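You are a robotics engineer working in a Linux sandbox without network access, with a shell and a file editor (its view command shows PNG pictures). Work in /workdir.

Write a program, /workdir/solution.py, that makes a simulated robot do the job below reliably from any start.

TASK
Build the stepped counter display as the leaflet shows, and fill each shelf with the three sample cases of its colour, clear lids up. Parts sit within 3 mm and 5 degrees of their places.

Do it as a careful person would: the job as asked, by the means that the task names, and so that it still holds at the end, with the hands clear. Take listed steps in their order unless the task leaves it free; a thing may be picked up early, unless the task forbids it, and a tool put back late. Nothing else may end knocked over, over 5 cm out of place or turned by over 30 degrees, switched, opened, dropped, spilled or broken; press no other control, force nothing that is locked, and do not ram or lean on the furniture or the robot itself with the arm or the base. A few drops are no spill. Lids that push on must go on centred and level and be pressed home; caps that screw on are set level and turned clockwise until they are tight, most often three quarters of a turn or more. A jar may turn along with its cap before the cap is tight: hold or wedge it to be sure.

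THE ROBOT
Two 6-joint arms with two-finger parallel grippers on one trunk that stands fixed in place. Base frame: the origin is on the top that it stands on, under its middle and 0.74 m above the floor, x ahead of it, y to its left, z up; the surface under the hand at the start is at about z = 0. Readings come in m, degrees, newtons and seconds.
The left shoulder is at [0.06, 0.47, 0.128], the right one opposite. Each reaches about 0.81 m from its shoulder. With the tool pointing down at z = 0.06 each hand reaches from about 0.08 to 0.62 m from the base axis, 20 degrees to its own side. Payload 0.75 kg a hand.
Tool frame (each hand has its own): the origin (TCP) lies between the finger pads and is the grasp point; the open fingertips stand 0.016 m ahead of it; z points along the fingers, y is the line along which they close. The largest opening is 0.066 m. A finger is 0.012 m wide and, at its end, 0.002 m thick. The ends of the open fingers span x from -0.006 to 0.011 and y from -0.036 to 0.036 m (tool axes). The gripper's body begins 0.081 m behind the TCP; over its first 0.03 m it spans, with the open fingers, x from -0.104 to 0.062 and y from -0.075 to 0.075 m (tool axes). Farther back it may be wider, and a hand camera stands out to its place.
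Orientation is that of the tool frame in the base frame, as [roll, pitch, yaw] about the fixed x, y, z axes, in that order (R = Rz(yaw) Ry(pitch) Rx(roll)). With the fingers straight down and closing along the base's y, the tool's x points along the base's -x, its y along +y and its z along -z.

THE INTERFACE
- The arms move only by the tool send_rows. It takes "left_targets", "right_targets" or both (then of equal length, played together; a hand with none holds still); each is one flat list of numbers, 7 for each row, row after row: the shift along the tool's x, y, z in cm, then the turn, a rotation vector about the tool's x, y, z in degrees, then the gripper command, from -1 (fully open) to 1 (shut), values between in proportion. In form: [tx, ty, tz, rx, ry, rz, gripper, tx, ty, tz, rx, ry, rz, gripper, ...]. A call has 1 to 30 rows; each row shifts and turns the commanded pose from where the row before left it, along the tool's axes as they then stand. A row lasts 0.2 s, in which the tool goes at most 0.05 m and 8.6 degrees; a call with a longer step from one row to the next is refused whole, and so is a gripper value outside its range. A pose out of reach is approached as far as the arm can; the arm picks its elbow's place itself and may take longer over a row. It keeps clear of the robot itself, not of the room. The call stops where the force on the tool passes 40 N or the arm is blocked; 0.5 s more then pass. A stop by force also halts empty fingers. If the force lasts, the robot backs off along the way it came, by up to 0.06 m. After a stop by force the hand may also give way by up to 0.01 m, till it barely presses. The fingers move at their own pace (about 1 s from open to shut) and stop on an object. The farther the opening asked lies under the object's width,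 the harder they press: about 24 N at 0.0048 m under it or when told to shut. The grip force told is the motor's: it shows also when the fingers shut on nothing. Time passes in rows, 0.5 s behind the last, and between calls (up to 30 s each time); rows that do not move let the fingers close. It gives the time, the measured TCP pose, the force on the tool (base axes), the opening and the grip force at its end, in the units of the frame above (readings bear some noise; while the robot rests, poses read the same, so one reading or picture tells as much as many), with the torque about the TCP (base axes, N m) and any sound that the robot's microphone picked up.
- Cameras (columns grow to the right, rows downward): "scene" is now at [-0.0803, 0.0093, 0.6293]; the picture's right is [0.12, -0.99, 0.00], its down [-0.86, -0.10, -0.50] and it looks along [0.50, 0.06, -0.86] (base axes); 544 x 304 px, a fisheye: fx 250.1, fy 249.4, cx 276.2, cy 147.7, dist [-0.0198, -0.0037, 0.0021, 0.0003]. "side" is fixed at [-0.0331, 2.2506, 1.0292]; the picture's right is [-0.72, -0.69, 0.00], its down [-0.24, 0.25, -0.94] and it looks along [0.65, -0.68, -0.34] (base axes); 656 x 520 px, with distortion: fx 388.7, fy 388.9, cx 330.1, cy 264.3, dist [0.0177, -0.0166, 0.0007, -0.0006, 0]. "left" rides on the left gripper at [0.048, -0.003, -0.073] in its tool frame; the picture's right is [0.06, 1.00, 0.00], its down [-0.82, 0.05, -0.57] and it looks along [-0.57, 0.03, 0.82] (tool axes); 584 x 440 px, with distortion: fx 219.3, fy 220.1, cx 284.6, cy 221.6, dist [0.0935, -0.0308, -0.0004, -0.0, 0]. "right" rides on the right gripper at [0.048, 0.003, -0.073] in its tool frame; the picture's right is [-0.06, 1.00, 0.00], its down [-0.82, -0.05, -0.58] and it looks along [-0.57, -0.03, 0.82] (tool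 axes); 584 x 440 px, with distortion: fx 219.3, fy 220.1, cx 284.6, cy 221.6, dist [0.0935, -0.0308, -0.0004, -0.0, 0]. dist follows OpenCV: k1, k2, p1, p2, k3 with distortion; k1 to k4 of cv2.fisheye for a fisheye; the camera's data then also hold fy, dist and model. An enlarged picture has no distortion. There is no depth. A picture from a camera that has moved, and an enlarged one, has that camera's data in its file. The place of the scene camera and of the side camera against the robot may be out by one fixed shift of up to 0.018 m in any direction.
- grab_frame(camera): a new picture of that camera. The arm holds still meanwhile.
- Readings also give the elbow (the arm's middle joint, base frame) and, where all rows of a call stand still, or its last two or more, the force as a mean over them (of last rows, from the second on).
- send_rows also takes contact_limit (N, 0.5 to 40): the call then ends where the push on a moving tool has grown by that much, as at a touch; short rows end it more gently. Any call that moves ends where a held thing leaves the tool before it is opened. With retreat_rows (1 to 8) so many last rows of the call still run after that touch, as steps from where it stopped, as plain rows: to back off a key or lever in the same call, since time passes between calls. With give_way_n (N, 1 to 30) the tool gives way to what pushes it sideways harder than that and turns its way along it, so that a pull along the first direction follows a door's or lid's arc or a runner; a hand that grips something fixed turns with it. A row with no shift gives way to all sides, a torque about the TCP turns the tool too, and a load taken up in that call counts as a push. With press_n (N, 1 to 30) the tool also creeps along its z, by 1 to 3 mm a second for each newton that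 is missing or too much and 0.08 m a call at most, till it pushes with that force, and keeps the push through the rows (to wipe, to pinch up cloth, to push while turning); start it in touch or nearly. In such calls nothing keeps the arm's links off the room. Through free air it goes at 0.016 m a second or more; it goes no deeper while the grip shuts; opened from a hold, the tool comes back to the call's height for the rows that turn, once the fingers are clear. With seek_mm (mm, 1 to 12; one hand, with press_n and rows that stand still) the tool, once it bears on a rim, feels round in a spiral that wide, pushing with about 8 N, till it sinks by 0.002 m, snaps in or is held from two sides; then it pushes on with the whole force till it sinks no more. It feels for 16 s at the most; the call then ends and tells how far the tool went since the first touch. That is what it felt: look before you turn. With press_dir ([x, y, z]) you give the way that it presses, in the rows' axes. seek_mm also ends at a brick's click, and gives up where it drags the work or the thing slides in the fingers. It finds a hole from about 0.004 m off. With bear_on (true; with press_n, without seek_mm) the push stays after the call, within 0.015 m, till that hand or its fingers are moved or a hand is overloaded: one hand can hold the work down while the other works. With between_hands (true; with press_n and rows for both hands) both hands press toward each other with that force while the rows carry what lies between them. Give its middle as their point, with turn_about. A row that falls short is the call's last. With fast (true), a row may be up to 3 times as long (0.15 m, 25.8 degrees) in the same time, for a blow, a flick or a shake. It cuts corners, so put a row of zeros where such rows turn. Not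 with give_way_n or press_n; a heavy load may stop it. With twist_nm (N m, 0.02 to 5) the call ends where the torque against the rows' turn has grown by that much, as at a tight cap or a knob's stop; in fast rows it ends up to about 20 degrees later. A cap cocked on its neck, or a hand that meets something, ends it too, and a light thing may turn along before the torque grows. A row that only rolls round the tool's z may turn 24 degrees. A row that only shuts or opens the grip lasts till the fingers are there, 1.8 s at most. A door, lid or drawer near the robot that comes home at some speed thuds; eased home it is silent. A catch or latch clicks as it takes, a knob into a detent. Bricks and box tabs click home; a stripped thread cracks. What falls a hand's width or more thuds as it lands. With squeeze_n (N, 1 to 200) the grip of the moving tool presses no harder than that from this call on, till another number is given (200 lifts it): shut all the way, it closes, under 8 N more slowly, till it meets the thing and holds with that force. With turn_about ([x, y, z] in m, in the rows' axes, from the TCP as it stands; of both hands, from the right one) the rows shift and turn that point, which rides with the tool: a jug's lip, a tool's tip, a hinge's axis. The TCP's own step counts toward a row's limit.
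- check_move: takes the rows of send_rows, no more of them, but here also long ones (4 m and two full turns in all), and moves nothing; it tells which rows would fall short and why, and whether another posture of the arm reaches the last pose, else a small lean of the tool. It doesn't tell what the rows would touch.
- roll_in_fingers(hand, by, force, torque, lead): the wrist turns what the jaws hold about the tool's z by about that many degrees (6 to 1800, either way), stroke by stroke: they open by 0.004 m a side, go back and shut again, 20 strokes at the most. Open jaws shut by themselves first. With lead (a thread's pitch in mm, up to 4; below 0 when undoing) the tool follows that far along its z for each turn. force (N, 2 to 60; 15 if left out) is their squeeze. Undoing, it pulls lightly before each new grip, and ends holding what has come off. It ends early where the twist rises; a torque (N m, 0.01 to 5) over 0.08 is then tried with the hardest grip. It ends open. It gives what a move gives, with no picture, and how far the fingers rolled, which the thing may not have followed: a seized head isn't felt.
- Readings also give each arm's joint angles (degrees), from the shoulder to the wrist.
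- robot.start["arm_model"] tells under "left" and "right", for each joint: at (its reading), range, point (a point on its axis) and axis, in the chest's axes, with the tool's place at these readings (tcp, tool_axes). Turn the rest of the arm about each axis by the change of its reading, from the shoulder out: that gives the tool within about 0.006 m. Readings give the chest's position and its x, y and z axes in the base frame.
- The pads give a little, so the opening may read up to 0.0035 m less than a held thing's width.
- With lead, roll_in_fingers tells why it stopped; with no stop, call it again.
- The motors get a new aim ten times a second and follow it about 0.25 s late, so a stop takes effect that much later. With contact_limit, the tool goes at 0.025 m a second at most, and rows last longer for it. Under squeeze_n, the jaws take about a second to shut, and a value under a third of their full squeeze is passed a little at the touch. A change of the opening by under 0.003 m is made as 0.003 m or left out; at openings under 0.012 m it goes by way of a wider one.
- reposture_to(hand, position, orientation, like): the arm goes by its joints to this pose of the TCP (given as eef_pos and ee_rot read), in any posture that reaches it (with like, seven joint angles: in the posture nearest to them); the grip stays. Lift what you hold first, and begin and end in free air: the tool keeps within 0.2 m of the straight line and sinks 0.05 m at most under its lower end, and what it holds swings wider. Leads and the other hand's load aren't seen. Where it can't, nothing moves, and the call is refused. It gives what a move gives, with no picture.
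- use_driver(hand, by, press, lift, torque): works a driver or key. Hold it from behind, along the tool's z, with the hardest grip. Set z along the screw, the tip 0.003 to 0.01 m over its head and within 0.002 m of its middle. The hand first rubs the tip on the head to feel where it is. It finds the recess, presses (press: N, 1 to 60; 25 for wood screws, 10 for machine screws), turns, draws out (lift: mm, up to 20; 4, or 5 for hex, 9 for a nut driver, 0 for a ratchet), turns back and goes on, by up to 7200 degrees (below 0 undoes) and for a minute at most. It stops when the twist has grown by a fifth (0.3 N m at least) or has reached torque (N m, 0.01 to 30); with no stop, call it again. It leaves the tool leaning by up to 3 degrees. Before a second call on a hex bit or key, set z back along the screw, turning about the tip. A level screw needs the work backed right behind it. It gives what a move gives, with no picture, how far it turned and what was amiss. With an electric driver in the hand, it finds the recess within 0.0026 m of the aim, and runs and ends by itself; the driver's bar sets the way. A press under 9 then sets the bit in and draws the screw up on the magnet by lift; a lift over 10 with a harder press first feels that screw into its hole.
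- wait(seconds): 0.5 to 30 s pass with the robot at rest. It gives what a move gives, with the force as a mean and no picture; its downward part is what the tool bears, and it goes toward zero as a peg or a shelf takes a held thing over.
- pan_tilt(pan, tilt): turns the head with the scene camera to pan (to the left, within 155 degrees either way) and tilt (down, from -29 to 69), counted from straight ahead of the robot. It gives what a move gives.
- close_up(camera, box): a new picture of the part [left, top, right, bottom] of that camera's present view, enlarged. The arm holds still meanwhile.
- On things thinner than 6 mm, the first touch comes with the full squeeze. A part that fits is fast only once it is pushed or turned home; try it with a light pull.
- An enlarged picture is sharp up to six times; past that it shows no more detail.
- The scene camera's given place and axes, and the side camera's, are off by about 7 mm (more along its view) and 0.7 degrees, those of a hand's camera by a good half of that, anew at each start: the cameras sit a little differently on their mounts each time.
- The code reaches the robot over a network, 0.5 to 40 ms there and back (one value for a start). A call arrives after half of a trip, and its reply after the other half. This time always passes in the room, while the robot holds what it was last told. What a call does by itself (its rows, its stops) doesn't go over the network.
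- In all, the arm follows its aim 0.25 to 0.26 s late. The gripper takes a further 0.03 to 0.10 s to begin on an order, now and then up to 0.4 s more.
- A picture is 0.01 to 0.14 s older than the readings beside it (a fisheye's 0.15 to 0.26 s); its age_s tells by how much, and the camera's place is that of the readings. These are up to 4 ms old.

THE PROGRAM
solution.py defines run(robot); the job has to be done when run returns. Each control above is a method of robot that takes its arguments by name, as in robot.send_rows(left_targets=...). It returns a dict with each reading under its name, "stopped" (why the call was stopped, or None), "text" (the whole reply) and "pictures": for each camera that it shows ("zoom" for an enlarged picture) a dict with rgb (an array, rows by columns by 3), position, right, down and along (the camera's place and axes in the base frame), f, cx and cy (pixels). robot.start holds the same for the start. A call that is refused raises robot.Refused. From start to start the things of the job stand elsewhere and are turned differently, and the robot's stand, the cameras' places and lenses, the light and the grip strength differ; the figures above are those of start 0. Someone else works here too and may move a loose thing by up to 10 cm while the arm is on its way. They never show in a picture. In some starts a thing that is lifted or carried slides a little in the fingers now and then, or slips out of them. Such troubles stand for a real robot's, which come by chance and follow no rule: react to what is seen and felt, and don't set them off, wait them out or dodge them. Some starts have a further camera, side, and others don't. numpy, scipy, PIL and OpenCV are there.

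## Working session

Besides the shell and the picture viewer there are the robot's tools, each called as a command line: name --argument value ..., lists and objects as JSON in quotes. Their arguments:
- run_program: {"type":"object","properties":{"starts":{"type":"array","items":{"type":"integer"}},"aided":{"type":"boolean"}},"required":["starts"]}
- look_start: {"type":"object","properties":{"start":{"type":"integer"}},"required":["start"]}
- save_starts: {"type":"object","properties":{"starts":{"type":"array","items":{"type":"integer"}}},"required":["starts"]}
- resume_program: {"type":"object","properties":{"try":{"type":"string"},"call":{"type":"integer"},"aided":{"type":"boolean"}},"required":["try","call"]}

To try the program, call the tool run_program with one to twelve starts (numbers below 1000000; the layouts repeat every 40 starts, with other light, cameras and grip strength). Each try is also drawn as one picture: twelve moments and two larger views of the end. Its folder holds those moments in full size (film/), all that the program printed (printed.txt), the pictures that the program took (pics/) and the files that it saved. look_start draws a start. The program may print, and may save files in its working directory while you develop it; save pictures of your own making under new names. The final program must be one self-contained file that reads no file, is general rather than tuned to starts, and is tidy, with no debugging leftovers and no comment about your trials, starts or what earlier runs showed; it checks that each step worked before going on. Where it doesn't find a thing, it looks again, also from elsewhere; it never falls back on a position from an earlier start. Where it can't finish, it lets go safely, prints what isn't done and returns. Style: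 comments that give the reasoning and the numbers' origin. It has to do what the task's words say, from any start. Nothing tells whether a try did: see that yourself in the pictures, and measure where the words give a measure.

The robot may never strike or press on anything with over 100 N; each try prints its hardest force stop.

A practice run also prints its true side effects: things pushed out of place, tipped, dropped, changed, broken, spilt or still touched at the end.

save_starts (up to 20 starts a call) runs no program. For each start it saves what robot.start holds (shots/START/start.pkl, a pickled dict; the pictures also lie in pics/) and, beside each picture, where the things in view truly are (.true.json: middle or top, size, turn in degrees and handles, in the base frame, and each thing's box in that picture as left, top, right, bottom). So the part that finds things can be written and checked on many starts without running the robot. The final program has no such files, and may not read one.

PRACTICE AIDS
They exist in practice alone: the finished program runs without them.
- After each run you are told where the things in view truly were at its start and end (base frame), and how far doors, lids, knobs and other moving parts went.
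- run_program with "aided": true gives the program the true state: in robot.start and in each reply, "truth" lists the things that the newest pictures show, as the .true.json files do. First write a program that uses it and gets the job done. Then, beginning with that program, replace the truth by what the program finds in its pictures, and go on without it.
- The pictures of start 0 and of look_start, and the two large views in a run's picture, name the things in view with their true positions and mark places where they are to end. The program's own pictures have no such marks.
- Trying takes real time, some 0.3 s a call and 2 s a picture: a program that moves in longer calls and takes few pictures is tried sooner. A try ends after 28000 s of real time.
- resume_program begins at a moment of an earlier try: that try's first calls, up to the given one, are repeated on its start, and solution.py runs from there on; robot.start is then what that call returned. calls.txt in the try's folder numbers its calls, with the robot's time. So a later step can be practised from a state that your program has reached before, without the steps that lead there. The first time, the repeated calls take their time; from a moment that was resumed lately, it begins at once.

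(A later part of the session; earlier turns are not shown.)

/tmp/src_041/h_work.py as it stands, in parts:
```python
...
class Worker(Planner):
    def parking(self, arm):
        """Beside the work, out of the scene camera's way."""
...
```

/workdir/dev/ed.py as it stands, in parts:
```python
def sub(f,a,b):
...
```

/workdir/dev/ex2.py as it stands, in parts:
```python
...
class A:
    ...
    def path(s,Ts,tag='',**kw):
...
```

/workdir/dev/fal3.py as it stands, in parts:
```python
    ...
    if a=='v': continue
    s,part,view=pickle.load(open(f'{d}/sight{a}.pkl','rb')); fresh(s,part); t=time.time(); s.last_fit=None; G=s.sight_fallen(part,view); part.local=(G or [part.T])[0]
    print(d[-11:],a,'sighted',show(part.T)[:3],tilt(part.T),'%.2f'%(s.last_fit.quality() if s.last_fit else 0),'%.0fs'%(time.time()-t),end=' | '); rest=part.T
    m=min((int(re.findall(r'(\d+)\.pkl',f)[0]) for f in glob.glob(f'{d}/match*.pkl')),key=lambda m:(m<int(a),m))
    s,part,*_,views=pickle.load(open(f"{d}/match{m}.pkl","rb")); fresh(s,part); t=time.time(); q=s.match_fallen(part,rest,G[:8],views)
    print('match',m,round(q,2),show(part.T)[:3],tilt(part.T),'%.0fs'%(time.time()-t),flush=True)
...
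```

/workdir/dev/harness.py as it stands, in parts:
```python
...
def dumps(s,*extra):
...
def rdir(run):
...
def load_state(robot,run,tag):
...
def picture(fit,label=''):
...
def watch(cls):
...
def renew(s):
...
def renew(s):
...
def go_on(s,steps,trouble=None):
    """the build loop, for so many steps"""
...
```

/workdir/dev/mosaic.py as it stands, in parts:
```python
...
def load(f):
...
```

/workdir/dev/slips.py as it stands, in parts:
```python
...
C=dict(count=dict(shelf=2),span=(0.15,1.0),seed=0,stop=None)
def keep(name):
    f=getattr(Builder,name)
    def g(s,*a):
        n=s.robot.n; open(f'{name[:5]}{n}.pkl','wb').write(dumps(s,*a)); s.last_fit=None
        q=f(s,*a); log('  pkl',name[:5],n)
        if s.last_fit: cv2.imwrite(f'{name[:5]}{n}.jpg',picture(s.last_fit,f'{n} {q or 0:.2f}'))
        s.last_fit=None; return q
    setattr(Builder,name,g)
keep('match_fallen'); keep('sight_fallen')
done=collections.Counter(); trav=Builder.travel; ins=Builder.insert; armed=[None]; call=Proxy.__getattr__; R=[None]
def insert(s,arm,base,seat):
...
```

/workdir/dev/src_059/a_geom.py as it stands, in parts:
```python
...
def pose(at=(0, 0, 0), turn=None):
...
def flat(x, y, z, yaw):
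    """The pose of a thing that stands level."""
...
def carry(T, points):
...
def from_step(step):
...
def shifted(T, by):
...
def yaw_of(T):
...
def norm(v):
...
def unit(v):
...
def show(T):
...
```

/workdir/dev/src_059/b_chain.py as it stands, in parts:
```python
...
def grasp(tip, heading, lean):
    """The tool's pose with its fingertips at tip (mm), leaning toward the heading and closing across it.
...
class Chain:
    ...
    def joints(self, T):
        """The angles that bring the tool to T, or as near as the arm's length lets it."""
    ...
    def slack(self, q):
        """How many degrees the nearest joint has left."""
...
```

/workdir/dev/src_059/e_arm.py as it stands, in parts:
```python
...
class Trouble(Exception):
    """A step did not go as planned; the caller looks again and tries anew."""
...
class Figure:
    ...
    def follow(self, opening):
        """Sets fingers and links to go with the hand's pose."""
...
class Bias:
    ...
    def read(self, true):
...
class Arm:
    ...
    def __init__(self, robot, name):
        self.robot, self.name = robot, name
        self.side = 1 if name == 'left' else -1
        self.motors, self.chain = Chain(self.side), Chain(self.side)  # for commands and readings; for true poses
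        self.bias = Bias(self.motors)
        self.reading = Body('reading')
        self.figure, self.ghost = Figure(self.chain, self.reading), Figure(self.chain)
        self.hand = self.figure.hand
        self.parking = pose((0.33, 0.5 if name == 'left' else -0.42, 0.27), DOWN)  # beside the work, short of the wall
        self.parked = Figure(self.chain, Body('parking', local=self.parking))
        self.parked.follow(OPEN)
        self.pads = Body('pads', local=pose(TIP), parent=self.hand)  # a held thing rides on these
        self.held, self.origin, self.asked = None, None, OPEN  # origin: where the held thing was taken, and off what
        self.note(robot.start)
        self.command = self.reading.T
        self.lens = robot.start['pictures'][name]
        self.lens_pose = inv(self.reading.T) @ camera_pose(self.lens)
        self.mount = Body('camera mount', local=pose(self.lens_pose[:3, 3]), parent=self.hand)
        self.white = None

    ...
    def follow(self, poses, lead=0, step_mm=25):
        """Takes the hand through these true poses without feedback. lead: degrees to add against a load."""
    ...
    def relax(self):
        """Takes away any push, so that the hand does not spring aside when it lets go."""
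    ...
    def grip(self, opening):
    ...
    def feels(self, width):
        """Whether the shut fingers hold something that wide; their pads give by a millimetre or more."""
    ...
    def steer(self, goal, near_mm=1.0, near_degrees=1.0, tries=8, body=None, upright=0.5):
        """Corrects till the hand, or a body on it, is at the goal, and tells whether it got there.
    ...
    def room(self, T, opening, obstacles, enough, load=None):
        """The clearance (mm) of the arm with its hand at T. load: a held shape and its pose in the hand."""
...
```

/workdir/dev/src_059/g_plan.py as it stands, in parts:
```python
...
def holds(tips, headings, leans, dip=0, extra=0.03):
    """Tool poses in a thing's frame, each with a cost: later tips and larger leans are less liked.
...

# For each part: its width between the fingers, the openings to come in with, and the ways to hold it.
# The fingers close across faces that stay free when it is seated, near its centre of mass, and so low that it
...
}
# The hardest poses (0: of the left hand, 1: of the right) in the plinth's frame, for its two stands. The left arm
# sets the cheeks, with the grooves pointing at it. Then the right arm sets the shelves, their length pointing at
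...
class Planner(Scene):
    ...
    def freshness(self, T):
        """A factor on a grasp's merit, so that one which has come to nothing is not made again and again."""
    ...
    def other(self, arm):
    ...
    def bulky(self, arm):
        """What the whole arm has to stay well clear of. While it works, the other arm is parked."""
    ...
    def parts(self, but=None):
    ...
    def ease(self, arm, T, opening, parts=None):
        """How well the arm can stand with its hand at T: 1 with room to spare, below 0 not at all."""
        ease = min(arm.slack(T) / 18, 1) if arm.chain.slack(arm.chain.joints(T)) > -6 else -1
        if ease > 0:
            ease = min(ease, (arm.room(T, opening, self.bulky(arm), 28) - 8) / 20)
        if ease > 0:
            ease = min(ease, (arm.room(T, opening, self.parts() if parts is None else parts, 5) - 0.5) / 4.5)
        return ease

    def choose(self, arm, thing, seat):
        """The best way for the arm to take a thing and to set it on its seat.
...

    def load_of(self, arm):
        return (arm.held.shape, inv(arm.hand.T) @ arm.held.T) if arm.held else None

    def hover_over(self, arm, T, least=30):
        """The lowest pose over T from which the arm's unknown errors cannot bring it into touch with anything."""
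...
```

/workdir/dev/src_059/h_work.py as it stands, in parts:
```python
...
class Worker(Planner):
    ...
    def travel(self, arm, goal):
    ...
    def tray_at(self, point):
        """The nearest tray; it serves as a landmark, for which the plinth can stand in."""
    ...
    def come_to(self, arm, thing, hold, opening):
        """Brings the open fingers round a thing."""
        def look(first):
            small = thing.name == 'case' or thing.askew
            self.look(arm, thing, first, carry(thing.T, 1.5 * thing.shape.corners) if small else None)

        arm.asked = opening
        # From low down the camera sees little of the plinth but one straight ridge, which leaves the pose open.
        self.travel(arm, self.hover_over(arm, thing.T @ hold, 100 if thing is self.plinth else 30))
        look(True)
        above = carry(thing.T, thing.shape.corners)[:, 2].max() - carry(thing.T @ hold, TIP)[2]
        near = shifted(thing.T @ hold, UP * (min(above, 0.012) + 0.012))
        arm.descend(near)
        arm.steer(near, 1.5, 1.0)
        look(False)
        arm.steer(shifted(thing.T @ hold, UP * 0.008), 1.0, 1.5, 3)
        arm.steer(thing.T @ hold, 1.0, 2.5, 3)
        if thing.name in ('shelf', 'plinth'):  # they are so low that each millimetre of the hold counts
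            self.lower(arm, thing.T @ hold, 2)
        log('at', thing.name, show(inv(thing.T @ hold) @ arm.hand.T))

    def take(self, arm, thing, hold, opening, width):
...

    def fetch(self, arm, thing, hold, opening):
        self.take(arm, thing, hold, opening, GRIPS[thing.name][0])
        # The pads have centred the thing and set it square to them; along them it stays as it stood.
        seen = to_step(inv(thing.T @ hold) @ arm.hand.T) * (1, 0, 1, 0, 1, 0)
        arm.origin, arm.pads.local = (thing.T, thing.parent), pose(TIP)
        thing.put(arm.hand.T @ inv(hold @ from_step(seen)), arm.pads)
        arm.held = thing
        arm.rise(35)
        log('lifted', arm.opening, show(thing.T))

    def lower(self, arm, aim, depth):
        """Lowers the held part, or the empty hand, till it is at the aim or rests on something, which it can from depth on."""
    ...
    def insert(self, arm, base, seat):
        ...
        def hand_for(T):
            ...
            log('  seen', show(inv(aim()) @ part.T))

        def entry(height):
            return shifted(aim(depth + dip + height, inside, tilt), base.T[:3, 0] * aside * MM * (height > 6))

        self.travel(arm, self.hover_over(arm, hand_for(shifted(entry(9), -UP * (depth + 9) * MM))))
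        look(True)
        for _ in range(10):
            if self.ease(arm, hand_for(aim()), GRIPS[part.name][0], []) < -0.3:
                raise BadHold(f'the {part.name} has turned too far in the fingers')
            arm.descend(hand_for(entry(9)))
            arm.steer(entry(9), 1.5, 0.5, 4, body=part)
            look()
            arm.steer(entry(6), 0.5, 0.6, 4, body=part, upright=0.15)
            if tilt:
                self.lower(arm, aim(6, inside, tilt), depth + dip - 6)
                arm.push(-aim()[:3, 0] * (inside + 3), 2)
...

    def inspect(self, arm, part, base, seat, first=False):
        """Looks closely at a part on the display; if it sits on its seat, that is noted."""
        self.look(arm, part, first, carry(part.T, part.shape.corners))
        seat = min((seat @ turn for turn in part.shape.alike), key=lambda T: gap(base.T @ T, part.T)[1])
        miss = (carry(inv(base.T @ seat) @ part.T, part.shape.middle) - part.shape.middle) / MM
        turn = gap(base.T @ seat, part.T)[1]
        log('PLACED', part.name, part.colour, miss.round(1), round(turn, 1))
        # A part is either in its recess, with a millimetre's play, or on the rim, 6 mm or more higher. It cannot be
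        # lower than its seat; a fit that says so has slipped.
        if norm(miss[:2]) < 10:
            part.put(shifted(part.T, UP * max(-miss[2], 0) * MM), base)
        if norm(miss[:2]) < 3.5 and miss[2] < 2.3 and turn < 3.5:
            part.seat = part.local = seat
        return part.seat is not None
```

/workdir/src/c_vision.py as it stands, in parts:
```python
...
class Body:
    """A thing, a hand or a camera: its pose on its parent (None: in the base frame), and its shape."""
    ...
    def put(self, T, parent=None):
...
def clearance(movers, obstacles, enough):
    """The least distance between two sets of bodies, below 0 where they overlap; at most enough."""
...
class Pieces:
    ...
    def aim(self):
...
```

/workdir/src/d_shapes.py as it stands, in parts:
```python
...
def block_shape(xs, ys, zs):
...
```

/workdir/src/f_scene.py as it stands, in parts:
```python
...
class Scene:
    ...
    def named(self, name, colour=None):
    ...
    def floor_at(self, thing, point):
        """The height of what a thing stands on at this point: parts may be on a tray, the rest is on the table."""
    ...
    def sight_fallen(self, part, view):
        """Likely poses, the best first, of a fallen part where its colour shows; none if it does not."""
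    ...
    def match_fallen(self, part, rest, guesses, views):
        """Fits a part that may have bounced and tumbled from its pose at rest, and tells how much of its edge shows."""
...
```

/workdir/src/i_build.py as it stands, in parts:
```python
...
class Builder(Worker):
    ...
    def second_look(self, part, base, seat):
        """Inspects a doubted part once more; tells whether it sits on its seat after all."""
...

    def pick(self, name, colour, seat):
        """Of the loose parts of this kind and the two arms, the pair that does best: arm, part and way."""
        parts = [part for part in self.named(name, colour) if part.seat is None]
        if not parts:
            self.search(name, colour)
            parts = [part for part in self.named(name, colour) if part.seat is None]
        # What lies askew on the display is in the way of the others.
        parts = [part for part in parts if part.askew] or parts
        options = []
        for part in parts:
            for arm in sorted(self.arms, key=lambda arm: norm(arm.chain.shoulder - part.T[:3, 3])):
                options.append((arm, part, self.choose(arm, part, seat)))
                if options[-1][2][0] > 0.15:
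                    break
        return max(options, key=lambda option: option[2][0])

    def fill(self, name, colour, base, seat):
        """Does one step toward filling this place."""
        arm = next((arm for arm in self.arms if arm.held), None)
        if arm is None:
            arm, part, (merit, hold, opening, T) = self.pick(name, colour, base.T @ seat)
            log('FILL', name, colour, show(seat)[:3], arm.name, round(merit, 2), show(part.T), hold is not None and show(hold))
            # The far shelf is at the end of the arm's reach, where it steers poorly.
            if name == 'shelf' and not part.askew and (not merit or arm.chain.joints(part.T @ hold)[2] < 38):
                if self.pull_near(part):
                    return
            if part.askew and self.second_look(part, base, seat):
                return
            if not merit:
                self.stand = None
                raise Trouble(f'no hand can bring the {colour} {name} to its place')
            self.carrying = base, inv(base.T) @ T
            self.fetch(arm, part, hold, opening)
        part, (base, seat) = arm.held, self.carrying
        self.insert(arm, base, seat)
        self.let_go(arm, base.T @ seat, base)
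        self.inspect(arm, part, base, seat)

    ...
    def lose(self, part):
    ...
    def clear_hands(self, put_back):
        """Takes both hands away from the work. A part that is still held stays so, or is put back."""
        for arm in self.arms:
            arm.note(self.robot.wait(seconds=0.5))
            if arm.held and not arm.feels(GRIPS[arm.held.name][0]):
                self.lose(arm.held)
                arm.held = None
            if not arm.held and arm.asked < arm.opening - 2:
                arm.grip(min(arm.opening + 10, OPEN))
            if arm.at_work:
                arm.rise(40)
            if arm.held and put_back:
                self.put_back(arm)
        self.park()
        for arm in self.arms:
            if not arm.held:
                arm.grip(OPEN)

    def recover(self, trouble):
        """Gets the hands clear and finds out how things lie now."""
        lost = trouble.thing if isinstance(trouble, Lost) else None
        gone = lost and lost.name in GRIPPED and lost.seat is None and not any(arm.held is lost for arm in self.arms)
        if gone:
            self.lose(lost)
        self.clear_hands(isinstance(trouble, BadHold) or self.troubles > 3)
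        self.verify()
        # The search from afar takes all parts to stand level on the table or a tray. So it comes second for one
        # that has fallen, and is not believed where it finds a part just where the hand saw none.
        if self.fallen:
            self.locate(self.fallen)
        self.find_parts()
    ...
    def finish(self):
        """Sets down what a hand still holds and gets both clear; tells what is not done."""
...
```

```bash
cd /workdir/dev; PYTHONPATH=. python3 - <<'E'
from ed import *
sub('g_plan','''# The hardest poses (0: of''','''# The same for a part that has fallen and cannot go to its seat as it lies. Each group of holds has the angles by which
# the part may be tipped where it is set down, and their cost. From up to 70 degrees it comes down flat; at 90 and
# 180 it stays as it is, in a place with more room. A shelf on its back is taken near one end and turned over the other.
ON_BACK, ON_EDGE = pose((0, 0, SHELF_TOP * MM), rot('y', 180)), pose((-24 * MM, 0, SHELF_TOP / 2 * MM), rot('y', 90))
ANYWHERE = [(0, y, 0.5) for y in (0, 25, -25, 50, -50, 75, -75)]
RESCUES = {
    'shelf': [(48, 60, np.eye(4), holds(ANYWHERE, (90,), range(-40, 46, 10), 5), {0: 0}),
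              (48, 60, ON_BACK, holds(ANYWHERE, (90,), range(-40, 46, 10), 5), {180: 0.7}),
              (48, 60, ON_BACK, holds([(0, -40, 0.5), (0, -60, 0.5)], (90,), (45, 50), 5), {70: 0}),
              (SHELF_TOP, 30, ON_EDGE, holds([(0, y, 30) for y in (27, -27, 78, -78)], (90, 270), (-20, 0, 20)), {45: 0})],
    'case': [(35, 48, pose((0, 0, 9 * MM)), [(grasp((0, 0, 0), 0, lean) @ pose((0, 0, deep * MM)), cost)
                                             for lean in range(0, 360, 15) for deep, cost in ((4, 0), (-1, 0.2))],
              {0: 0, 20: 0.1, 40: 0.2, 90: 0.6})],
}
# The hardest poses (0: of''')
sub('g_plan','''# For each part: its width''','''def tipped(shape, hold, angle):
    """A part's pose on its place when it is tipped by that angle, the way that brings the hand more upright."""
    toward = unit((hold[:3, 2] + 0.01 * hold[:3, 0]) * (1, 1, 0)).round()
    T = from_step(np.r_[0, 0, 0, np.cross(UP, toward) * angle * DEG])
    corners = carry(T, shape.corners)
    return shifted(T, toward * ((shape.corners @ toward).max() - (corners @ toward).max()) - UP * corners[:, 2].min())


# For each part: its width''')
sub('g_plan','''        ease = min(arm.slack(T) / 18, 1) if arm.chain.slack(arm.chain.joints(T)) > -6 else -1
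''','''        ease = min(arm.slack(T) / 18, 1) if arm.chain.slack(arm.chain.joints(T)) > -6 else -1
        ease = min(ease, carry(T, arm.hand.shape.corners)[:, 2].min() / 0.012)  # over the table
''')
sub('g_plan','''    def load_of(self, arm):''','''    def free_places(self, part):
        """Level poses that leave a part 8 mm all round, each with its distance from the middle of the tray it came from."""
        tray = self.tray_at((self.right if part.name == 'shelf' else self.left).parking[:3, 3])
        x, y, _ = part.shape.corners.max(0) / MM + 8
        ground, others = Body('ground', block_shape((-x, x), (-y, y), (1, 30))), self.parts(part) + self.named('easel')
        for at in sorted(product(np.arange(-0.36, 0.37, 0.015), repeat=2), key=norm):
            for yaw in range(0, 360 // len(part.shape.alike), 45):
                ground.local = tray.T @ flat(*at, 0, yaw)
                ground.local[2, 3] = self.floor_at(part, ground.T[:3, 3])
                if all(map(on_table, carry(ground.T, ground.shape.corners))) and clearance([ground], others, MM) > 0:
                    yield ground.T, norm(at)

    def best_rescue(self, part):
        """The best way to lay a fallen part down anew, if there is one: arm, hold, width, opening, place and angle."""
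        takes, best, places = [], (0, None), list(self.free_places(part))
        for arm, (width, opening, side, ways, angles) in product(self.arms, RESCUES[part.name]):
            for (way, cost), turn, (angle, loss) in product(ways, part.shape.alike, angles.items()):
                hold = turn @ side @ way
                upright = -(part.T @ hold)[2, 2], -(tipped(part.shape, hold, angle) @ hold)[2, 2]
                if min(upright) > np.cos(66 * DEG):
                    merit = self.ease(arm, shifted(part.T @ hold, UP * 0.003), opening) * self.freshness(part.T @ hold)
                    takes.append((merit * (1 - cost) * (1 - loss) * sum(upright), arm, hold, width, opening, angle))
        for merit, arm, hold, width, opening, angle in sorted(takes, key=lambda take: -take[0])[:40]:
            touch = shifted(tipped(part.shape, hold, angle) @ hold, UP * 0.004)
            for (place, away), turn in product(places, part.shape.alike):
                if merit * (1 - 2 * away) <= best[0]:
                    break
                ease = self.ease(arm, place @ turn @ touch, opening, self.parts(part))
                best = max(best, (ease * merit * (1 - 2 * away), (arm, hold, width, opening, place @ turn, angle)),
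                           key=lambda option: option[0] * (ease > 0.3 or option is best))
        log('rescue', round(best[0], 2), len(places), len(takes))
        return best[1]

    def load_of(self, arm):''')
sub('g_plan','''                best = max(best, (ease * merit * (1 - 2 * away), (arm, hold, width, opening, place @ turn, angle)),
                           key=lambda option: option[0] * (ease > 0.3 or option is best))
''','''                if ease > 0.3 and ease * merit * (1 - 2 * away) > best[0]:
                    best = ease * merit * (1 - 2 * away), (arm, hold, width, opening, place @ turn, angle)
''')
sub('h_work','''        near = shifted(thing.T @ hold, UP * (min(above, 0.012) + 0.012))
''','''        across = (thing.T @ hold)[:3, 1]
        up = unit(UP - across * across[2])  # along the pads, also where the thing lies tilted
        near = shifted(thing.T @ hold, up * (min(above, 0.012) + 0.012))
''')
sub('h_work',"arm.steer(shifted(thing.T @ hold, UP * 0.008), 1.0, 1.5, 3)","arm.steer(shifted(thing.T @ hold, up * 0.008), 1.0, 1.5, 3)")
sub('h_work','''    def fetch(self, arm, thing, hold, opening):
        self.take(arm, thing, hold, opening, GRIPS[thing.name][0])
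''','''    def fetch(self, arm, thing, hold, opening, width):
        self.take(arm, thing, hold, opening, width)
''')
sub('h_work',"        arm.held = thing\n","        arm.held, arm.width = thing, width\n")
sub('h_work',"hand_for(aim()), GRIPS[part.name][0], [])","hand_for(aim()), arm.width, [])")
sub('h_work','''    def inspect(self''','''    def lay_down(self, arm, hold, opening, place, angle):
        """Sets a fallen part down on a free place, tipped by that angle, and lets it come down from there."""
        part = arm.held
        touch = place @ tipped(part.shape, hold, angle)
        self.travel(arm, self.hover_over(arm, touch @ inv(part.T) @ arm.hand.T))
        arm.steer(shifted(touch, UP * 0.02), 2, 2, body=part)
        self.lower(arm, touch, 15)
        log('touch', show(inv(touch) @ part.T), arm.opening)
        if 45 < angle < 90:
            # With its far end on the ground, the shelf turns between the pads while the hand sinks along its arc.
            pinch = pose(TIP - (0, 0, 0.004))
            arm.follow([pose((place @ tipped(part.shape, hold, left) @ hold @ pinch)[:3, 3],
                             (place @ tipped(part.shape, hold, angle + 0.4 * (angle - left)) @ hold)[:3, :3]) @ inv(pinch)
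                        for left in np.linspace(angle, 4, 12)], step_mm=8)
            log('laid', arm.opening)
        arm.relax()
        arm.grip(opening)
        part.put(place @ tipped(part.shape, hold, angle * (angle >= 90)), self.tray_at(place[:3, 3]))
        arm.held = None
        arm.follow([arm.hand.T @ pose((0, 0, -0.025))], step_mm=7)

    def inspect(self''')
sub('e_arm',"        self.held, self.origin, self.asked = None, None, OPEN  # origin: where the held thing was taken, and off what\n",
"        self.held = self.width = self.origin = None  # a held thing, its width, where it was taken and off what\n        self.asked = OPEN\n")
sub('i_build',"not arm.feels(GRIPS[arm.held.name][0])","not arm.feels(arm.width)")
sub('i_build','''            if part.askew and self.second_look(part, base, seat):
                return
            if not merit:
                self.stand = None
                raise Trouble(f'no hand can bring the {colour} {name} to its place')
            self.carrying = base, inv(base.T) @ T
            self.fetch(arm, part, hold, opening)
''','''            if part.askew and gap(part.T, base.T @ seat)[0] < 25 and self.second_look(part, base, seat):
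                return
            if merit < 0.1 * part.askew + 1e-6:
                self.rescue(part)
            if not merit:
                self.stand = None
                raise Trouble(f'no hand can bring the {colour} {name} to its place')
            self.carrying = base, inv(base.T) @ T
            self.fetch(arm, part, hold, opening, GRIPS[name][0])
''')
sub('i_build','''    def pick(self''','''    def rescue(self, part):
        """Lays a part down anew if that can be done; the job then goes on with a fresh look at it."""
        plan = part.name in RESCUES and self.best_rescue(part)
        if plan:
            arm, hold, width, opening, place, angle = plan
            log('RESCUE', arm.name, show(hold), width, show(place), angle)
            self.carrying = None
            self.fetch(arm, part, hold, opening, width)
            self.lay_down(arm, hold, opening, place, angle)
            self.lose(part)
            raise Trouble(f'the {part.colour} {part.name} had to be laid down anew')

    def pick(self''')
sub('i_build',"isinstance(trouble, BadHold) or self.troubles > 3)","isinstance(trouble, BadHold) or self.troubles > 3 or not self.carrying)")
E
cat > res.py <<'E'
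# python3 res.py RUN:start n : plan a rescue offline from match<n>
from harness import *
import time,f_scene,g_plan,re
from i_build import *
f_scene.log=lambda *a:0; g_plan.log=print
for a in sys.argv[1:]:
    if ':' in a: d=rdir(a); continue
    s,part,view=pickle.load(open(f'{d}/sight{a}.pkl','rb')); renew(s); part.shape=s.shapes[part.name]; G=s.sight_fallen(part,view)
    m=min((int(re.findall(r'(\d+)\.pkl',f)[0]) for f in glob.glob(f'{d}/match*.pkl')),key=lambda m:(m<int(a),m))
    s,part,*_,views=pickle.load(open(f"{d}/match{m}.pkl","rb")); renew(s); part.shape=s.shapes[part.name]; s.match_fallen(part,G[0],G[:8],views)
    part.put(part.T,s.plinth); s.things.append(part)
    _,_,base,seat=s.places()[0]
    print(d[-11:],a,show(part.T),'direct',[round(s.choose(arm,part,base.T@seat)[0],2) for arm in s.arms])
    t=time.time(); p=s.best_rescue(part)
    print('  ',p and (p[0].name,show(p[1]),p[2:4],show(p[4]),p[5]),'%.0fs'%(time.time()-t),flush=True)
E
timeout 570 python3 res.py 61:60 317 852 61:62 304 351 61:66 311 61:69 310
```

```text
061_start60 317 [500.0, -194.6, 15.1, 4.1, 3.4, 36.0] direct [0, np.float64(0.71)]
rescue 1.73 116 252
   ('right', [0.0, 4.5, 16.5, -127.3, 127.3, 0.0], (48, 60), [528.6, -331.8, 4.0, 0.0, -0.0, 175.0], 0) 3s
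061_start60 852 [478.6, -201.2, 17.0, -16.2, 23.8, 82.3] direct [0, 0]
rescue 1.37 116 284
   ('right', [0.0, 4.5, 16.5, -127.3, 127.3, 0.0], (48, 60), [513.1, -332.2, 4.0, -0.0, -0.0, 175.5], 0) 2s
061_start62 304 [524.6, -186.5, 9.2, 1.4, 7.1, 149.4] direct [0, np.float64(0.9)]
rescue 1.72 180 252
   ('right', [-0.0, -4.5, 16.5, 127.3, 127.3, -0.0], (48, 60), [538.3, -331.1, 4.0, 0.0, -0.0, 176.7], 0) 2s
061_start62 351 [525.3, -176.0, 18.6, 160.9, -68.0, 2.8] direct [0, 0]
rescue 0.51 180 268
   ('right', [-0.0, -4.5, -6.6, 0.0, 0.0, 90.0], (48, 60), [538.3, -331.6, 4.0, -0.0, -0.0, 176.4], 180) 2s
061_start66 311 [506.5, -283.1, 11.7, -2.0, 0.8, 20.6] direct [0, np.float64(0.96)]
rescue 1.7 135 252
   ('right', [0.0, 4.5, 16.5, -127.3, 127.3, 0.0], (48, 60), [485.7, -368.3, 4.0, -0.0, 0.0, 165.7], 0) 2s
061_start69 310 [427.4, -55.3, 57.5, 64.5, -47.9, 62.6] direct [0, 0]
rescue 0.91 228 48
   ('right', [22.6, 79.2, 5.0, -58.6, -83.7, 83.7], (9.9, 30), [421.3, -454.5, 0.0, 0.0, -0.0, 87.2], 45) 2s
```

```bash
cd /workdir/dev; cat > res2.py <<'E'
from harness import *
import time,f_scene,g_plan,re
from i_build import *
f_scene.log=lambda *a:0; g_plan.log=print
s,part,*_=pickle.load(open(rdir('61:62')+"/match356.pkl","rb")); renew(s); part.shape=s.shapes['shelf']
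part.put(from_step(np.array([525.3, -176.0, 18.6, 160.9, -68.0, 2.8])*[MM,MM,MM,DEG,DEG,DEG]),s.plinth); s.things.append(part)
def why(arm,T,parts=None):
    return (round(arm.slack(T)),round(carry(T,arm.hand.shape.corners)[:,2].min()/MM),round(arm.room(T,60,s.bulky(arm),28)),round(arm.room(T,60,parts or s.parts(),9),1))
for k in range(2):
    w,o,side,ways,_=RESCUES['shelf'][2]
    for (way,c),turn in product(ways,part.shape.alike):
        hold=turn@side@way; print(why(s.right,shifted(part.T@hold,UP*.003)),s.right.chain.joints(part.T@hold).round(),end=' ')
        touch=shifted(tipped(part.shape,hold,70)@hold,UP*.004)
        P=list(s.free_places(part)); ok=[(round(a,2),round(yaw_of(p@t)),round(e,1)) for (p,a),t in product(P,part.shape.alike) if (e:=s.ease(s.right,p@t@touch,60,s.parts(part)))>0.3]
        print(len(ok),[tuple(map(float,o)) for o in ok[:2]])
    p=s.best_rescue(part); print(show(p[1]),show(p[4]),p[5]); part.put(p[4]@tipped(part.shape,p[1],p[5]),s.plinth)
E
python3 res2.py
```

```text
(-17, 27, 28, np.float64(-5.3)) [ 36.  77.  11. -13. 140. 167.] 138 [(0.01, 176.0, 0.5), (0.01, -4.0, 1.0)]
(-4, 48, 28, np.float64(-6.4)) [ 28.  19. 116.  60.   9. -74.] 138 [(0.01, 176.0, 1.0), (0.01, -4.0, 0.5)]
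(-20, 18, 28, np.float64(-5.1)) [ 36.  78.  11. -15. 144. 166.] 139 [(0.01, 176.0, 0.6), (0.01, -4.0, 1.0)]
(-3, 39, 28, np.float64(-13.7)) [  28.   19.  120.  112.   10. -126.] 139 [(0.01, 176.0, 1.0), (0.01, -4.0, 0.6)]
(-16, 25, 28, np.float64(-4.6)) [ 37.  77.  11. -13. 140. 168.] 121 [(0.01, 176.0, 0.3), (0.01, -4.0, 1.0)]
(-4, 49, 28, np.float64(-6.5)) [ 27.  16. 121.  70.   9. -85.] 121 [(0.01, 176.0, 1.0), (0.01, -4.0, 0.3)]
(-20, 16, 28, np.float64(-4.2)) [ 37.  78.  11. -14. 144. 167.] 136 [(0.01, 176.0, 0.4), (0.01, -4.0, 1.0)]
(-2, 40, 28, np.float64(-7.8)) [  27.   16.  124.  117.   11. -133.] 136 [(0.01, 176.0, 1.0), (0.01, -4.0, 0.4)]
rescue 0.51 180 268
[-0.0, -4.5, -6.6, 0.0, 0.0, 90.0] [538.3, -331.6, 4.0, -0.0, -0.0, 176.4] 180
(34, 34, 27, np.float64(3.5)) [  -7.   34.   92.   50.   67. -120.] 138 [(0.01, 176.0, 0.5), (0.01, -4.0, 1.0)]
(8, 34, 28, np.float64(3.5)) [ 34.  59.  45. -35. 105. 127.] 138 [(0.01, 176.0, 1.0), (0.01, -4.0, 0.5)]
(32, 25, 15, np.float64(2.2)) [  -9.   36.   92.   54.   70. -123.] 139 [(0.01, 176.0, 0.6), (0.01, -4.0, 1.0)]
(4, 25, 28, np.float64(2.2)) [ 35.  62.  40. -39. 109. 126.] 139 [(0.01, 176.0, 1.0), (0.01, -4.0, 0.6)]
(33, 34, 7, np.float64(3.2)) [  -9.   35.   92.   49.   69. -121.] 121 [(0.01, 176.0, 0.3), (0.01, -4.0, 1.0)]
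(3, 34, 28, np.float64(3.5)) [ 35.  63.  36. -36. 109. 126.] 121 [(0.01, 176.0, 1.0), (0.01, -4.0, 0.3)]
(32, 25, -7, np.float64(2.2)) [ -11.   36.   91.   53.   72. -124.] 136 [(0.01, 176.0, 0.4), (0.01, -4.0, 1.0)]
(-3, 25, 28, np.float64(2.2)) [ 36.  69.  28. -40. 115. 123.] 136 [(0.01, 176.0, 1.0), (0.01, -4.0, 0.4)]
rescue 0.6 180 268
[0.0, -48.1, -8.6, -35.2, -35.2, -84.9] [538.3, -331.6, 4.0, 0.0, -0.0, -3.6] 70
```

```bash
cd /workdir/dev; for s in 60 62 69; do echo == $s; ./lg 61:$s 'SLIP|STATE' 60 | grep -A1 SLIP | tr '\n' ' '; done
cat >> harness.py <<'E'
_renew2=renew
def renew(s):
    from g_plan import GRIPS
    for a in s.arms:
        if not hasattr(a,'width'): a.width=a.held and GRIPS[a.held.name][0]
    if s.__dict__.get('fallen'): s.fallen.shape=_renew2(s).shapes[s.fallen.name]
    return _renew2(s)
def keep(cls,name):
    f=getattr(cls,name)
    def g(s,*a):
        from a_geom import log
        n=s.robot.n; open(f'{name[:5]}{n}.pkl','wb').write(dumps(s,*a)); s.last_fit=None
        q=f(s,*a); log('  pkl',name[:5],n)
        if s.last_fit: cv2.imwrite(f'{name[:5]}{n}.jpg',picture(s.last_fit,f'{n}'))
        s.last_fit=None; return q
    setattr(cls,name,g)
E
PYTHONPATH=. python3 - <<'E'
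s=open('slips.py').read(); i=s.index('def keep'); j=s.index("done=collections")
open('slips.py','w').write(s[:i]+"keep(Builder,'match_fallen'); keep(Builder,'sight_fallen')\n"+s[j:])
E
cat > mk.sh <<'E'
#!/bin/bash
# mk.sh RUN:start state steps [trouble]
cat > /workdir/solution.py <<X
import sys; sys.path.insert(0,'/workdir/dev')
from harness import *
from i_build import *
watch(Builder); keep(Builder,'match_fallen'); keep(Builder,'sight_fallen')
@guarded
def run(robot):
    s=load_state(robot,'$1',$2); s.troubles=min(s.troubles,1)
    go_on(s,$3,${4:-Trouble('resumed')})
    s.finish()
X
E
chmod +x mk.sh
```

```text
== 60
SLIP shelf 19 30 STATE 7 call 301 -- SLIP shelf 27 30 STATE 9 call 400 -- SLIP shelf 9 30 STATE 16 call 786 SLIP shelf 22 30 STATE 17 call 836 == 62
SLIP shelf 16 30 STATE 6 call 288 SLIP shelf 12 28 STATE 7 call 335 == 69
SLIP shelf 25 30 STATE 7 call 294 
```

```bash
cd /workdir/dev; ./mk.sh 61:62 7 5
```

```text
(no output)
```

resume_program --try "061_start62" --call 335

```text
start 62: the program ran to its end; ended at 883 s after 310 calls; force stops 0; side effects: none; picture: runs/062_start62/film.png
truly, at the start (base frame, m): display plinth middle [0.508, -0.047, 0.011], turned 86.0 degrees; stepped cheek middle [0.534, 0.141, 0.055], turned 90.0 degrees; stepped cheek middle [0.534, 0.189, 0.055], turned 90.0 degrees; display shelf middle [0.541, -0.338, 0.009], turned 86.0 degrees; sample case middle [0.534, 0.299, 0.013], turned 83.0 degrees; sample case middle [0.609, 0.239, 0.013], turned 83.0 degrees; sample case middle [0.459, 0.359, 0.013], turned 83.0 degrees; display shelf middle [0.468, -0.333, 0.009], turned 86.0 degrees; sample case middle [0.609, 0.359, 0.013], turned 93.0 degrees; sample case middle [0.439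, 0.238, 0.013], turned -163.0 degrees; sample case middle [0.361, 0.296, 0.009], turned 123.0 degrees; display shelf middle [0.615, -0.343, 0.009], turned 86.0 degrees; sample case middle [0.442, 0.303, 0.013], turned 3.0 degrees; sample case middle [0.534, 0.359, 0.013], turned 88.0 degrees; sample case middle [0.609, 0.299, 0.013], turned 88.0 degrees; header sign middle [0.406, -0.329, 0.042], turned 86.0 degrees
truly, at the end (base frame, m): display plinth middle [0.437, -0.026, 0.011], turned -160.0 degrees; stepped cheek middle [0.354, -0.057, 0.06], turned -160.0 degrees; stepped cheek middle [0.519, 0.004, 0.06], turned -160.0 degrees; display shelf middle [0.416, 0.029, 0.038], turned 20.0 degrees; sample case middle [0.534, 0.299, 0.013], turned 83.0 degrees; sample case middle [0.609, 0.239, 0.013], turned 83.0 degrees; sample case middle [0.459, 0.359, 0.013], turned 83.0 degrees; display shelf middle [0.434, -0.02, 0.06], turned 20.0 degrees; sample case middle [0.609, 0.359, 0.013], turned 93.0 degrees; sample case middle [0.439, 0.238, 0.013], turned -163.0 degrees; sample case middle [0.361, 0.296, 0.009], turned 123.0 degrees; display shelf middle [0.452, -0.069, 0.082], turned -160.0 degrees; sample case middle [0.442, 0.303, 0.013], turned 3.0 degrees; sample case middle [0.534, 0.359, 0.013], turned 88.0 degrees; sample case middle [0.609, 0.299, 0.013], turned 88.0 degrees; header sign middle [0.407, -0.329, 0.042], turned 86.0 degrees
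T: the pink shelf had to be laid down anew
T: the pink shelf had to be laid down anew
places left 10
```

```bash
cd /workdir/dev; ./lg 62:62 'TROUBLE|sighted|fallen|FILL|PLACED|CRASH|RESCUE|touch|laid|lifted' 170 | head -30; python3 - <<'E'
import cv2,numpy as np,glob
ims=[]
for f in sorted(glob.glob('../runs/062_start62/match*.jpg')):
    im=cv2.imread(f)
    for i in range(0,im.shape[1],584):
        p=im[:,i:i+584]; k=min(380/p.shape[1],300/p.shape[0]); p=cv2.resize(p,None,fx=k,fy=k,interpolation=cv2.INTER_AREA)
        ims.append(np.pad(p,((0,300-p.shape[0]),(0,380-p.shape[1]),(0,0))))
while len(ims)%3: ims.append(ims[0]*0)
cv2.imwrite('v/t.png',np.vstack([np.hstack(ims[i:i+3]) for i in range(0,len(ims),3)]))
E
```

```text
sighted [-49.9 0.0 -105.8 1.6 -177.6 5.8] [525.7 -176.0 18.4 160.7 -68.0 3.0]
fallen shelf 0.94 [-0.1 0.2 0.1 0.2 -0.1 -0.1] [525.5 -176.1 18.3 161.0 -67.9 3.0]
FILL shelf pink [60.0 0.0 33.0] right 0 [525.5 -176.1 18.3 161.0 -67.9 3.0] False
RESCUE right [-0.0 -4.5 -6.6 0.0 0.0 90.0] 48 [538.4 -331.3 4.0 0.0 -0.0 176.3] 180
lifted 47.300000000000004 [524.9 -175.9 52.4 160.9 -67.9 2.3]
touch [0.3 -0.4 -1.4 -0.1 -0.2 -0.1] 47.300000000000004
TROUBLE the pink shelf had to be laid down anew
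sighted [4.2 2.4 -6.6 0.4 1.2 179.1] [534.3 -328.6 18.5 -179.2 4.3 0.3]
fallen shelf 0.89 [4.3 2.1 5.0 -0.9 0.7 0.9] [538.6 -330.9 13.5 179.8 -5.8 0.8]
FILL shelf pink [60.0 0.0 33.0] right 0 [538.6 -330.9 13.5 179.8 -5.8 0.8] False
RESCUE right [0.0 48.1 -8.6 35.2 -35.2 84.9] 48 [538.3 -331.4 4.0 0.0 -0.0 176.5] 70
lifted 47.300000000000004 [537.7 -332.1 48.3 179.9 -6.0 0.1]
touch [-0.3 0.2 0.2 0.4 -0.2 -0.1] 47.300000000000004
laid 47.300000000000004
TROUBLE the pink shelf had to be laid down anew
sighted [-1.9 0.7 2.8 -0.1 0.3 0.0] [540.2 -332.2 4.8 -0.5 -0.2 176.6]
fallen shelf 0.88 [-1.0 0.7 -1.1 0.1 -0.0 -0.1] [541.2 -332.9 3.7 -0.4 0.0 176.4]
FILL shelf pink [60.0 0.0 33.0] right 0.62 [541.2 -332.9 3.7 -0.4 0.0 176.4] [0.0 0.2 18.4 -119.3 119.3 15.7]
lifted 47.300000000000004 [541.9 -332.3 38.0 0.1 -0.1 176.0]
PLACED shelf pink [ 0.2 -0.8 -0. ] 0.2
FILL shelf teal [8.0 0.0 55.0] right 0.68 [473.7 -326.7 4.0 0.0 0.0 176.5] [-0.0 -1.7 17.9 122.0 122.0 -10.7]
lifted 47.300000000000004 [472.0 -326.8 38.2 -0.5 0.1 176.8]
PLACED shelf teal [-0.7  0.  -0.1] 0.2
FILL shelf yellow [-44.0 0.0 77.0] right 0.72 [621.3 -336.1 4.0 -0.0 -0.0 176.7] [-0.0 -4.5 16.5 127.3 127.3 -0.0]
lifted 47.300000000000004 [622.2 -336.2 37.2 1.0 -0.0 177.2]
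PLACED shelf yellow [ 0.4 -0.3  0.1] 0.1
```

View /workdir/dev/v/t.png

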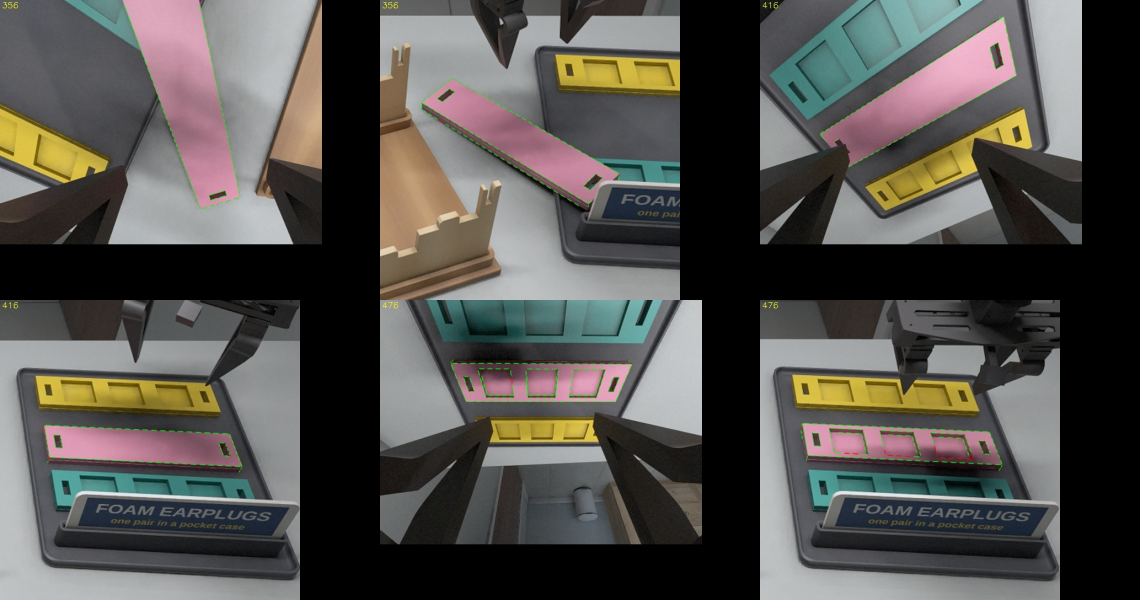

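```bash
cd /workdir/dev; ./mk.sh 61:69 7 3; cat > ms.py <<'E'
import cv2,numpy as np,glob,sys,re
ims=[]
for a in sys.argv[1:]:
    if ':' in a: d='../runs/%03d_start%s'%(int(a.split(':')[0]),a.split(':')[1]); continue
    im=cv2.imread(glob.glob(f'{d}/*[ht]{a}.jpg')[0])
    for i in range(0,im.shape[1],584):
        p=im[:,i:i+584]; k=min(380/p.shape[1],300/p.shape[0]); p=cv2.resize(p,None,fx=k,fy=k,interpolation=cv2.INTER_AREA)
        ims.append(np.pad(p,((0,300-p.shape[0]),(0,380-p.shape[1]),(0,0))))
while len(ims)%4: ims.append(ims[0]*0)
cv2.imwrite('v/t.png',np.vstack([np.hstack(ims[i:i+4]) for i in range(0,len(ims),4)]))
E
```

```text
(no output)
```

resume_program --try "061_start69" --call 294

```text
start 69: the program ran to its end; ended at 639 s after 191 calls; force stops 0; side effects: none; picture: runs/063_start69/film.png
truly, at the start (base frame, m): display plinth middle [0.474, -0.035, 0.011], turned 93.0 degrees; stepped cheek middle [0.484, 0.133, 0.055], turned 93.0 degrees; stepped cheek middle [0.481, 0.181, 0.055], turned 93.0 degrees; display shelf middle [0.514, -0.295, 0.009], turned 87.0 degrees; sample case middle [0.475, 0.291, 0.013], turned 86.0 degrees; sample case middle [0.32, 0.228, 0.009], turned 96.0 degrees; sample case middle [0.354, 0.358, 0.013], turned 16.0 degrees; display shelf middle [0.441, -0.291, 0.009], turned 87.0 degrees; sample case middle [0.546, 0.355, 0.013], turned 96.0 degrees; sample case middle [0.556, 0.245, 0.013], turned -1.0 degrees; sample case middle [0.466, 0.227, 0.013], turned 56.0 degrees; display shelf middle [0.588, -0.3, 0.009], turned 87.0 degrees; sample case middle [0.4, 0.287, 0.013], turned 101.0 degrees; sample case middle [0.483, 0.374, 0.013], turned -77.0 degrees; sample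 case middle [0.55, 0.295, 0.013], turned 91.0 degrees; header sign middle [0.379, -0.287, 0.042], turned 87.0 degrees
truly, at the end (base frame, m): display plinth middle [0.426, -0.027, 0.011], turned -161.0 degrees; stepped cheek middle [0.342, -0.055, 0.06], turned -161.0 degrees; stepped cheek middle [0.509, 0.002, 0.06], turned -161.0 degrees; display shelf middle [0.406, 0.031, 0.038], turned -161.0 degrees; sample case middle [0.479, 0.304, 0.013], turned 87.0 degrees; sample case middle [0.32, 0.228, 0.009], turned 96.0 degrees; sample case middle [0.358, 0.37, 0.013], turned 16.0 degrees; display shelf middle [0.422, -0.019, 0.06], turned -161.0 degrees; sample case middle [0.55, 0.367, 0.013], turned 96.0 degrees; sample case middle [0.56, 0.257, 0.013], turned -1.0 degrees; sample case middle [0.47, 0.239, 0.013], turned 56.0 degrees; display shelf middle [0.588, -0.3, 0.009], turned 87.0 degrees; sample case middle [0.404, 0.299, 0.013], turned 102.0 degrees; sample case middle [0.487, 0.386, 0.013], turned -77.0 degrees; sample case middle [0.554, 0.307, 0.013], turned 91.0 degrees; header sign middle [0.378, -0.289, 0.042], turned 87.0 degrees
T: the pink shelf had to be laid down anew
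places left 11
```

```bash
cd /workdir/dev; ./lg 63:69 'TROUBLE|sighted|fallen|FILL|PLACED|CRASH|RESCUE|touch|laid|lifted' 170 | head -30; ./mk.sh 61:60 17 2
```

```text
sighted [-19.2 -4.4 -32.2 4.2 -74.8 -18.1] [428.0 -56.0 55.0 63.7 -48.1 63.4]
fallen shelf 0.86 [1.4 1.7 0.2 0.0 -0.3 -0.1] [426.7 -55.7 56.8 63.9 -48.3 63.3]
FILL shelf pink [60.0 0.0 33.0] right 0 [426.3 -55.7 56.9 64.0 -48.3 63.2] False
RESCUE right [22.6 79.2 5.0 -58.6 -83.7 83.7] 9.9 [422.3 -454.9 0.0 0.0 0.0 87.2] 45
lifted 9.2 [426.6 -54.5 90.2 64.6 -48.0 63.1]
touch [0.4 -0.5 0.6 0.4 -0.5 -0.0] 9.2
TROUBLE the pink shelf had to be laid down anew
sighted [-7.1 2.9 0.2 -0.0 -0.0 7.3] [419.1 -461.9 0.2 0.0 -0.0 94.5]
fallen shelf 0.92 [0.3 -0.1 0.2 0.0 -0.3 -0.0] [419.2 -461.6 0.4 0.2 -0.2 94.5]
FILL shelf pink [60.0 0.0 33.0] right 0.93 [419.2 -461.6 0.4 0.2 -0.2 94.5] [-0.0 -0.2 18.4 119.3 119.3 -15.7]
lifted 47.199999999999996 [418.0 -464.9 33.1 0.2 -0.0 94.7]
PLACED shelf pink [1.1 0.  0.1] 0.3
FILL shelf teal [8.0 0.0 55.0] right 0.61 [439.1 -289.7 4.0 0.0 -0.0 -2.8] [-0.0 -1.7 17.9 122.0 122.0 -10.7]
lifted 47.199999999999996 [436.4 -290.1 39.3 0.3 -0.8 -2.5]
PLACED shelf teal [ 0.   0.4 -0.1] 0.3
```

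resume_program --try "061_start60" --call 836

```text
start 60: the program ran to its end; ended at 1799 s after 136 calls; force stops 0; side effects: none; picture: runs/064_start60/film.png
truly, at the start (base frame, m): display plinth middle [0.568, -0.064, 0.011], turned -88.0 degrees; stepped cheek middle [0.53, 0.144, 0.055], turned 89.0 degrees; stepped cheek middle [0.531, 0.192, 0.055], turned 89.0 degrees; display shelf middle [0.54, -0.331, 0.009], turned 85.0 degrees; sample case middle [0.533, 0.302, 0.013], turned 82.0 degrees; sample case middle [0.607, 0.24, 0.013], turned 82.0 degrees; sample case middle [0.459, 0.363, 0.013], turned 82.0 degrees; display shelf middle [0.466, -0.325, 0.009], turned 85.0 degrees; sample case middle [0.609, 0.36, 0.013], turned 92.0 degrees; sample case middle [0.457, 0.243, 0.013], turned 92.0 degrees; sample case middle [0.532, 0.242, 0.013], turned 97.0 degrees; display shelf middle [0.613, -0.337, 0.009], turned 85.0 degrees; sample case middle [0.458, 0.303, 0.013], turned 97.0 degrees; sample case middle [0.518, 0.354, 0.013], turned 86.0 degrees; sample case middle [0.593, 0.31, 0.013], turned 7.0 degrees; header sign middle [0.404, -0.32, 0.042], turned 85.0 degrees
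truly, at the end (base frame, m): display plinth middle [0.45, -0.038, 0.011], turned 41.0 degrees; stepped cheek middle [0.516, 0.02, 0.06], turned -139.0 degrees; stepped cheek middle [0.384, -0.096, 0.06], turned -139.0 degrees; display shelf middle [0.411, 0.007, 0.038], turned 41.0 degrees; sample case middle [0.533, 0.302, 0.013], turned 82.0 degrees; sample case middle [0.607, 0.24, 0.013], turned 82.0 degrees; sample case middle [0.459, 0.363, 0.013], turned 82.0 degrees; display shelf middle [0.445, -0.032, 0.06], turned -139.0 degrees; sample case middle [0.609, 0.36, 0.013], turned 92.0 degrees; sample case middle [0.457, 0.243, 0.013], turned 92.0 degrees; sample case middle [0.532, 0.242, 0.013], turned 97.0 degrees; display shelf middle [0.613, -0.337, 0.009], turned 85.0 degrees; sample case middle [0.458, 0.303, 0.013], turned 97.0 degrees; sample case middle [0.518, 0.354, 0.013], turned 86.0 degrees; sample case middle [0.593, 0.31, 0.013], turned 7.0 degrees; header sign middle [0.404, -0.323, 0.042], turned 85.0 degrees
T: the teal shelf had to be laid down anew
places left 11
```

```bash
cd /workdir/dev; ./lg 64:60 'TROUBLE|sighted|fallen|FILL|PLACED|CRASH|RESCUE|touch|laid|lifted' 170 | head -30
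```

```text
sighted [-25.0 -22.7 -81.6 -10.7 27.7 10.0] [480.9 -203.4 14.6 -16.0 23.4 83.0]
fallen shelf 0.81 [-0.0 1.3 1.7 0.1 0.2 -0.0] [479.8 -202.6 16.2 -16.0 23.6 82.9]
FILL shelf teal [8.0 0.0 55.0] right 0 [479.8 -202.6 16.2 -16.0 23.6 82.9] False
RESCUE right [0.0 4.5 16.5 -127.3 127.3 0.0] 48 [513.5 -331.6 4.0 0.0 -0.0 175.7] 0
lifted 47.4 [479.5 -202.9 49.8 -15.9 24.3 82.9]
touch [-0.0 0.2 0.8 -0.2 0.3 -0.1] 47.4
TROUBLE the teal shelf had to be laid down anew
sighted [1.0 -0.9 2.5 -0.1 0.1 -0.2] [512.5 -330.6 4.5 -0.1 -0.2 175.4]
fallen shelf 0.86 [-1.2 -0.1 -0.9 0.2 -0.1 -0.3] [513.7 -330.6 3.6 0.0 0.1 175.1]
FILL shelf teal [8.0 0.0 55.0] right 0.59 [513.7 -330.6 3.6 0.0 0.1 175.1] [0.0 1.2 18.8 116.4 116.4 -20.5]
lifted 47.4 [514.0 -330.8 38.0 -0.8 0.4 175.4]
PLACED shelf teal [ 0.4 -0.2  0.1] 0.1
```

```bash
cd /workdir/dev; cp -r ../src /tmp/src_064; (cat slips.py; echo "C.update(count=dict(shelf=1,case=1),span=(0.55,0.95),seed=1)") > ../solution.py
```

```text
(no output)
```

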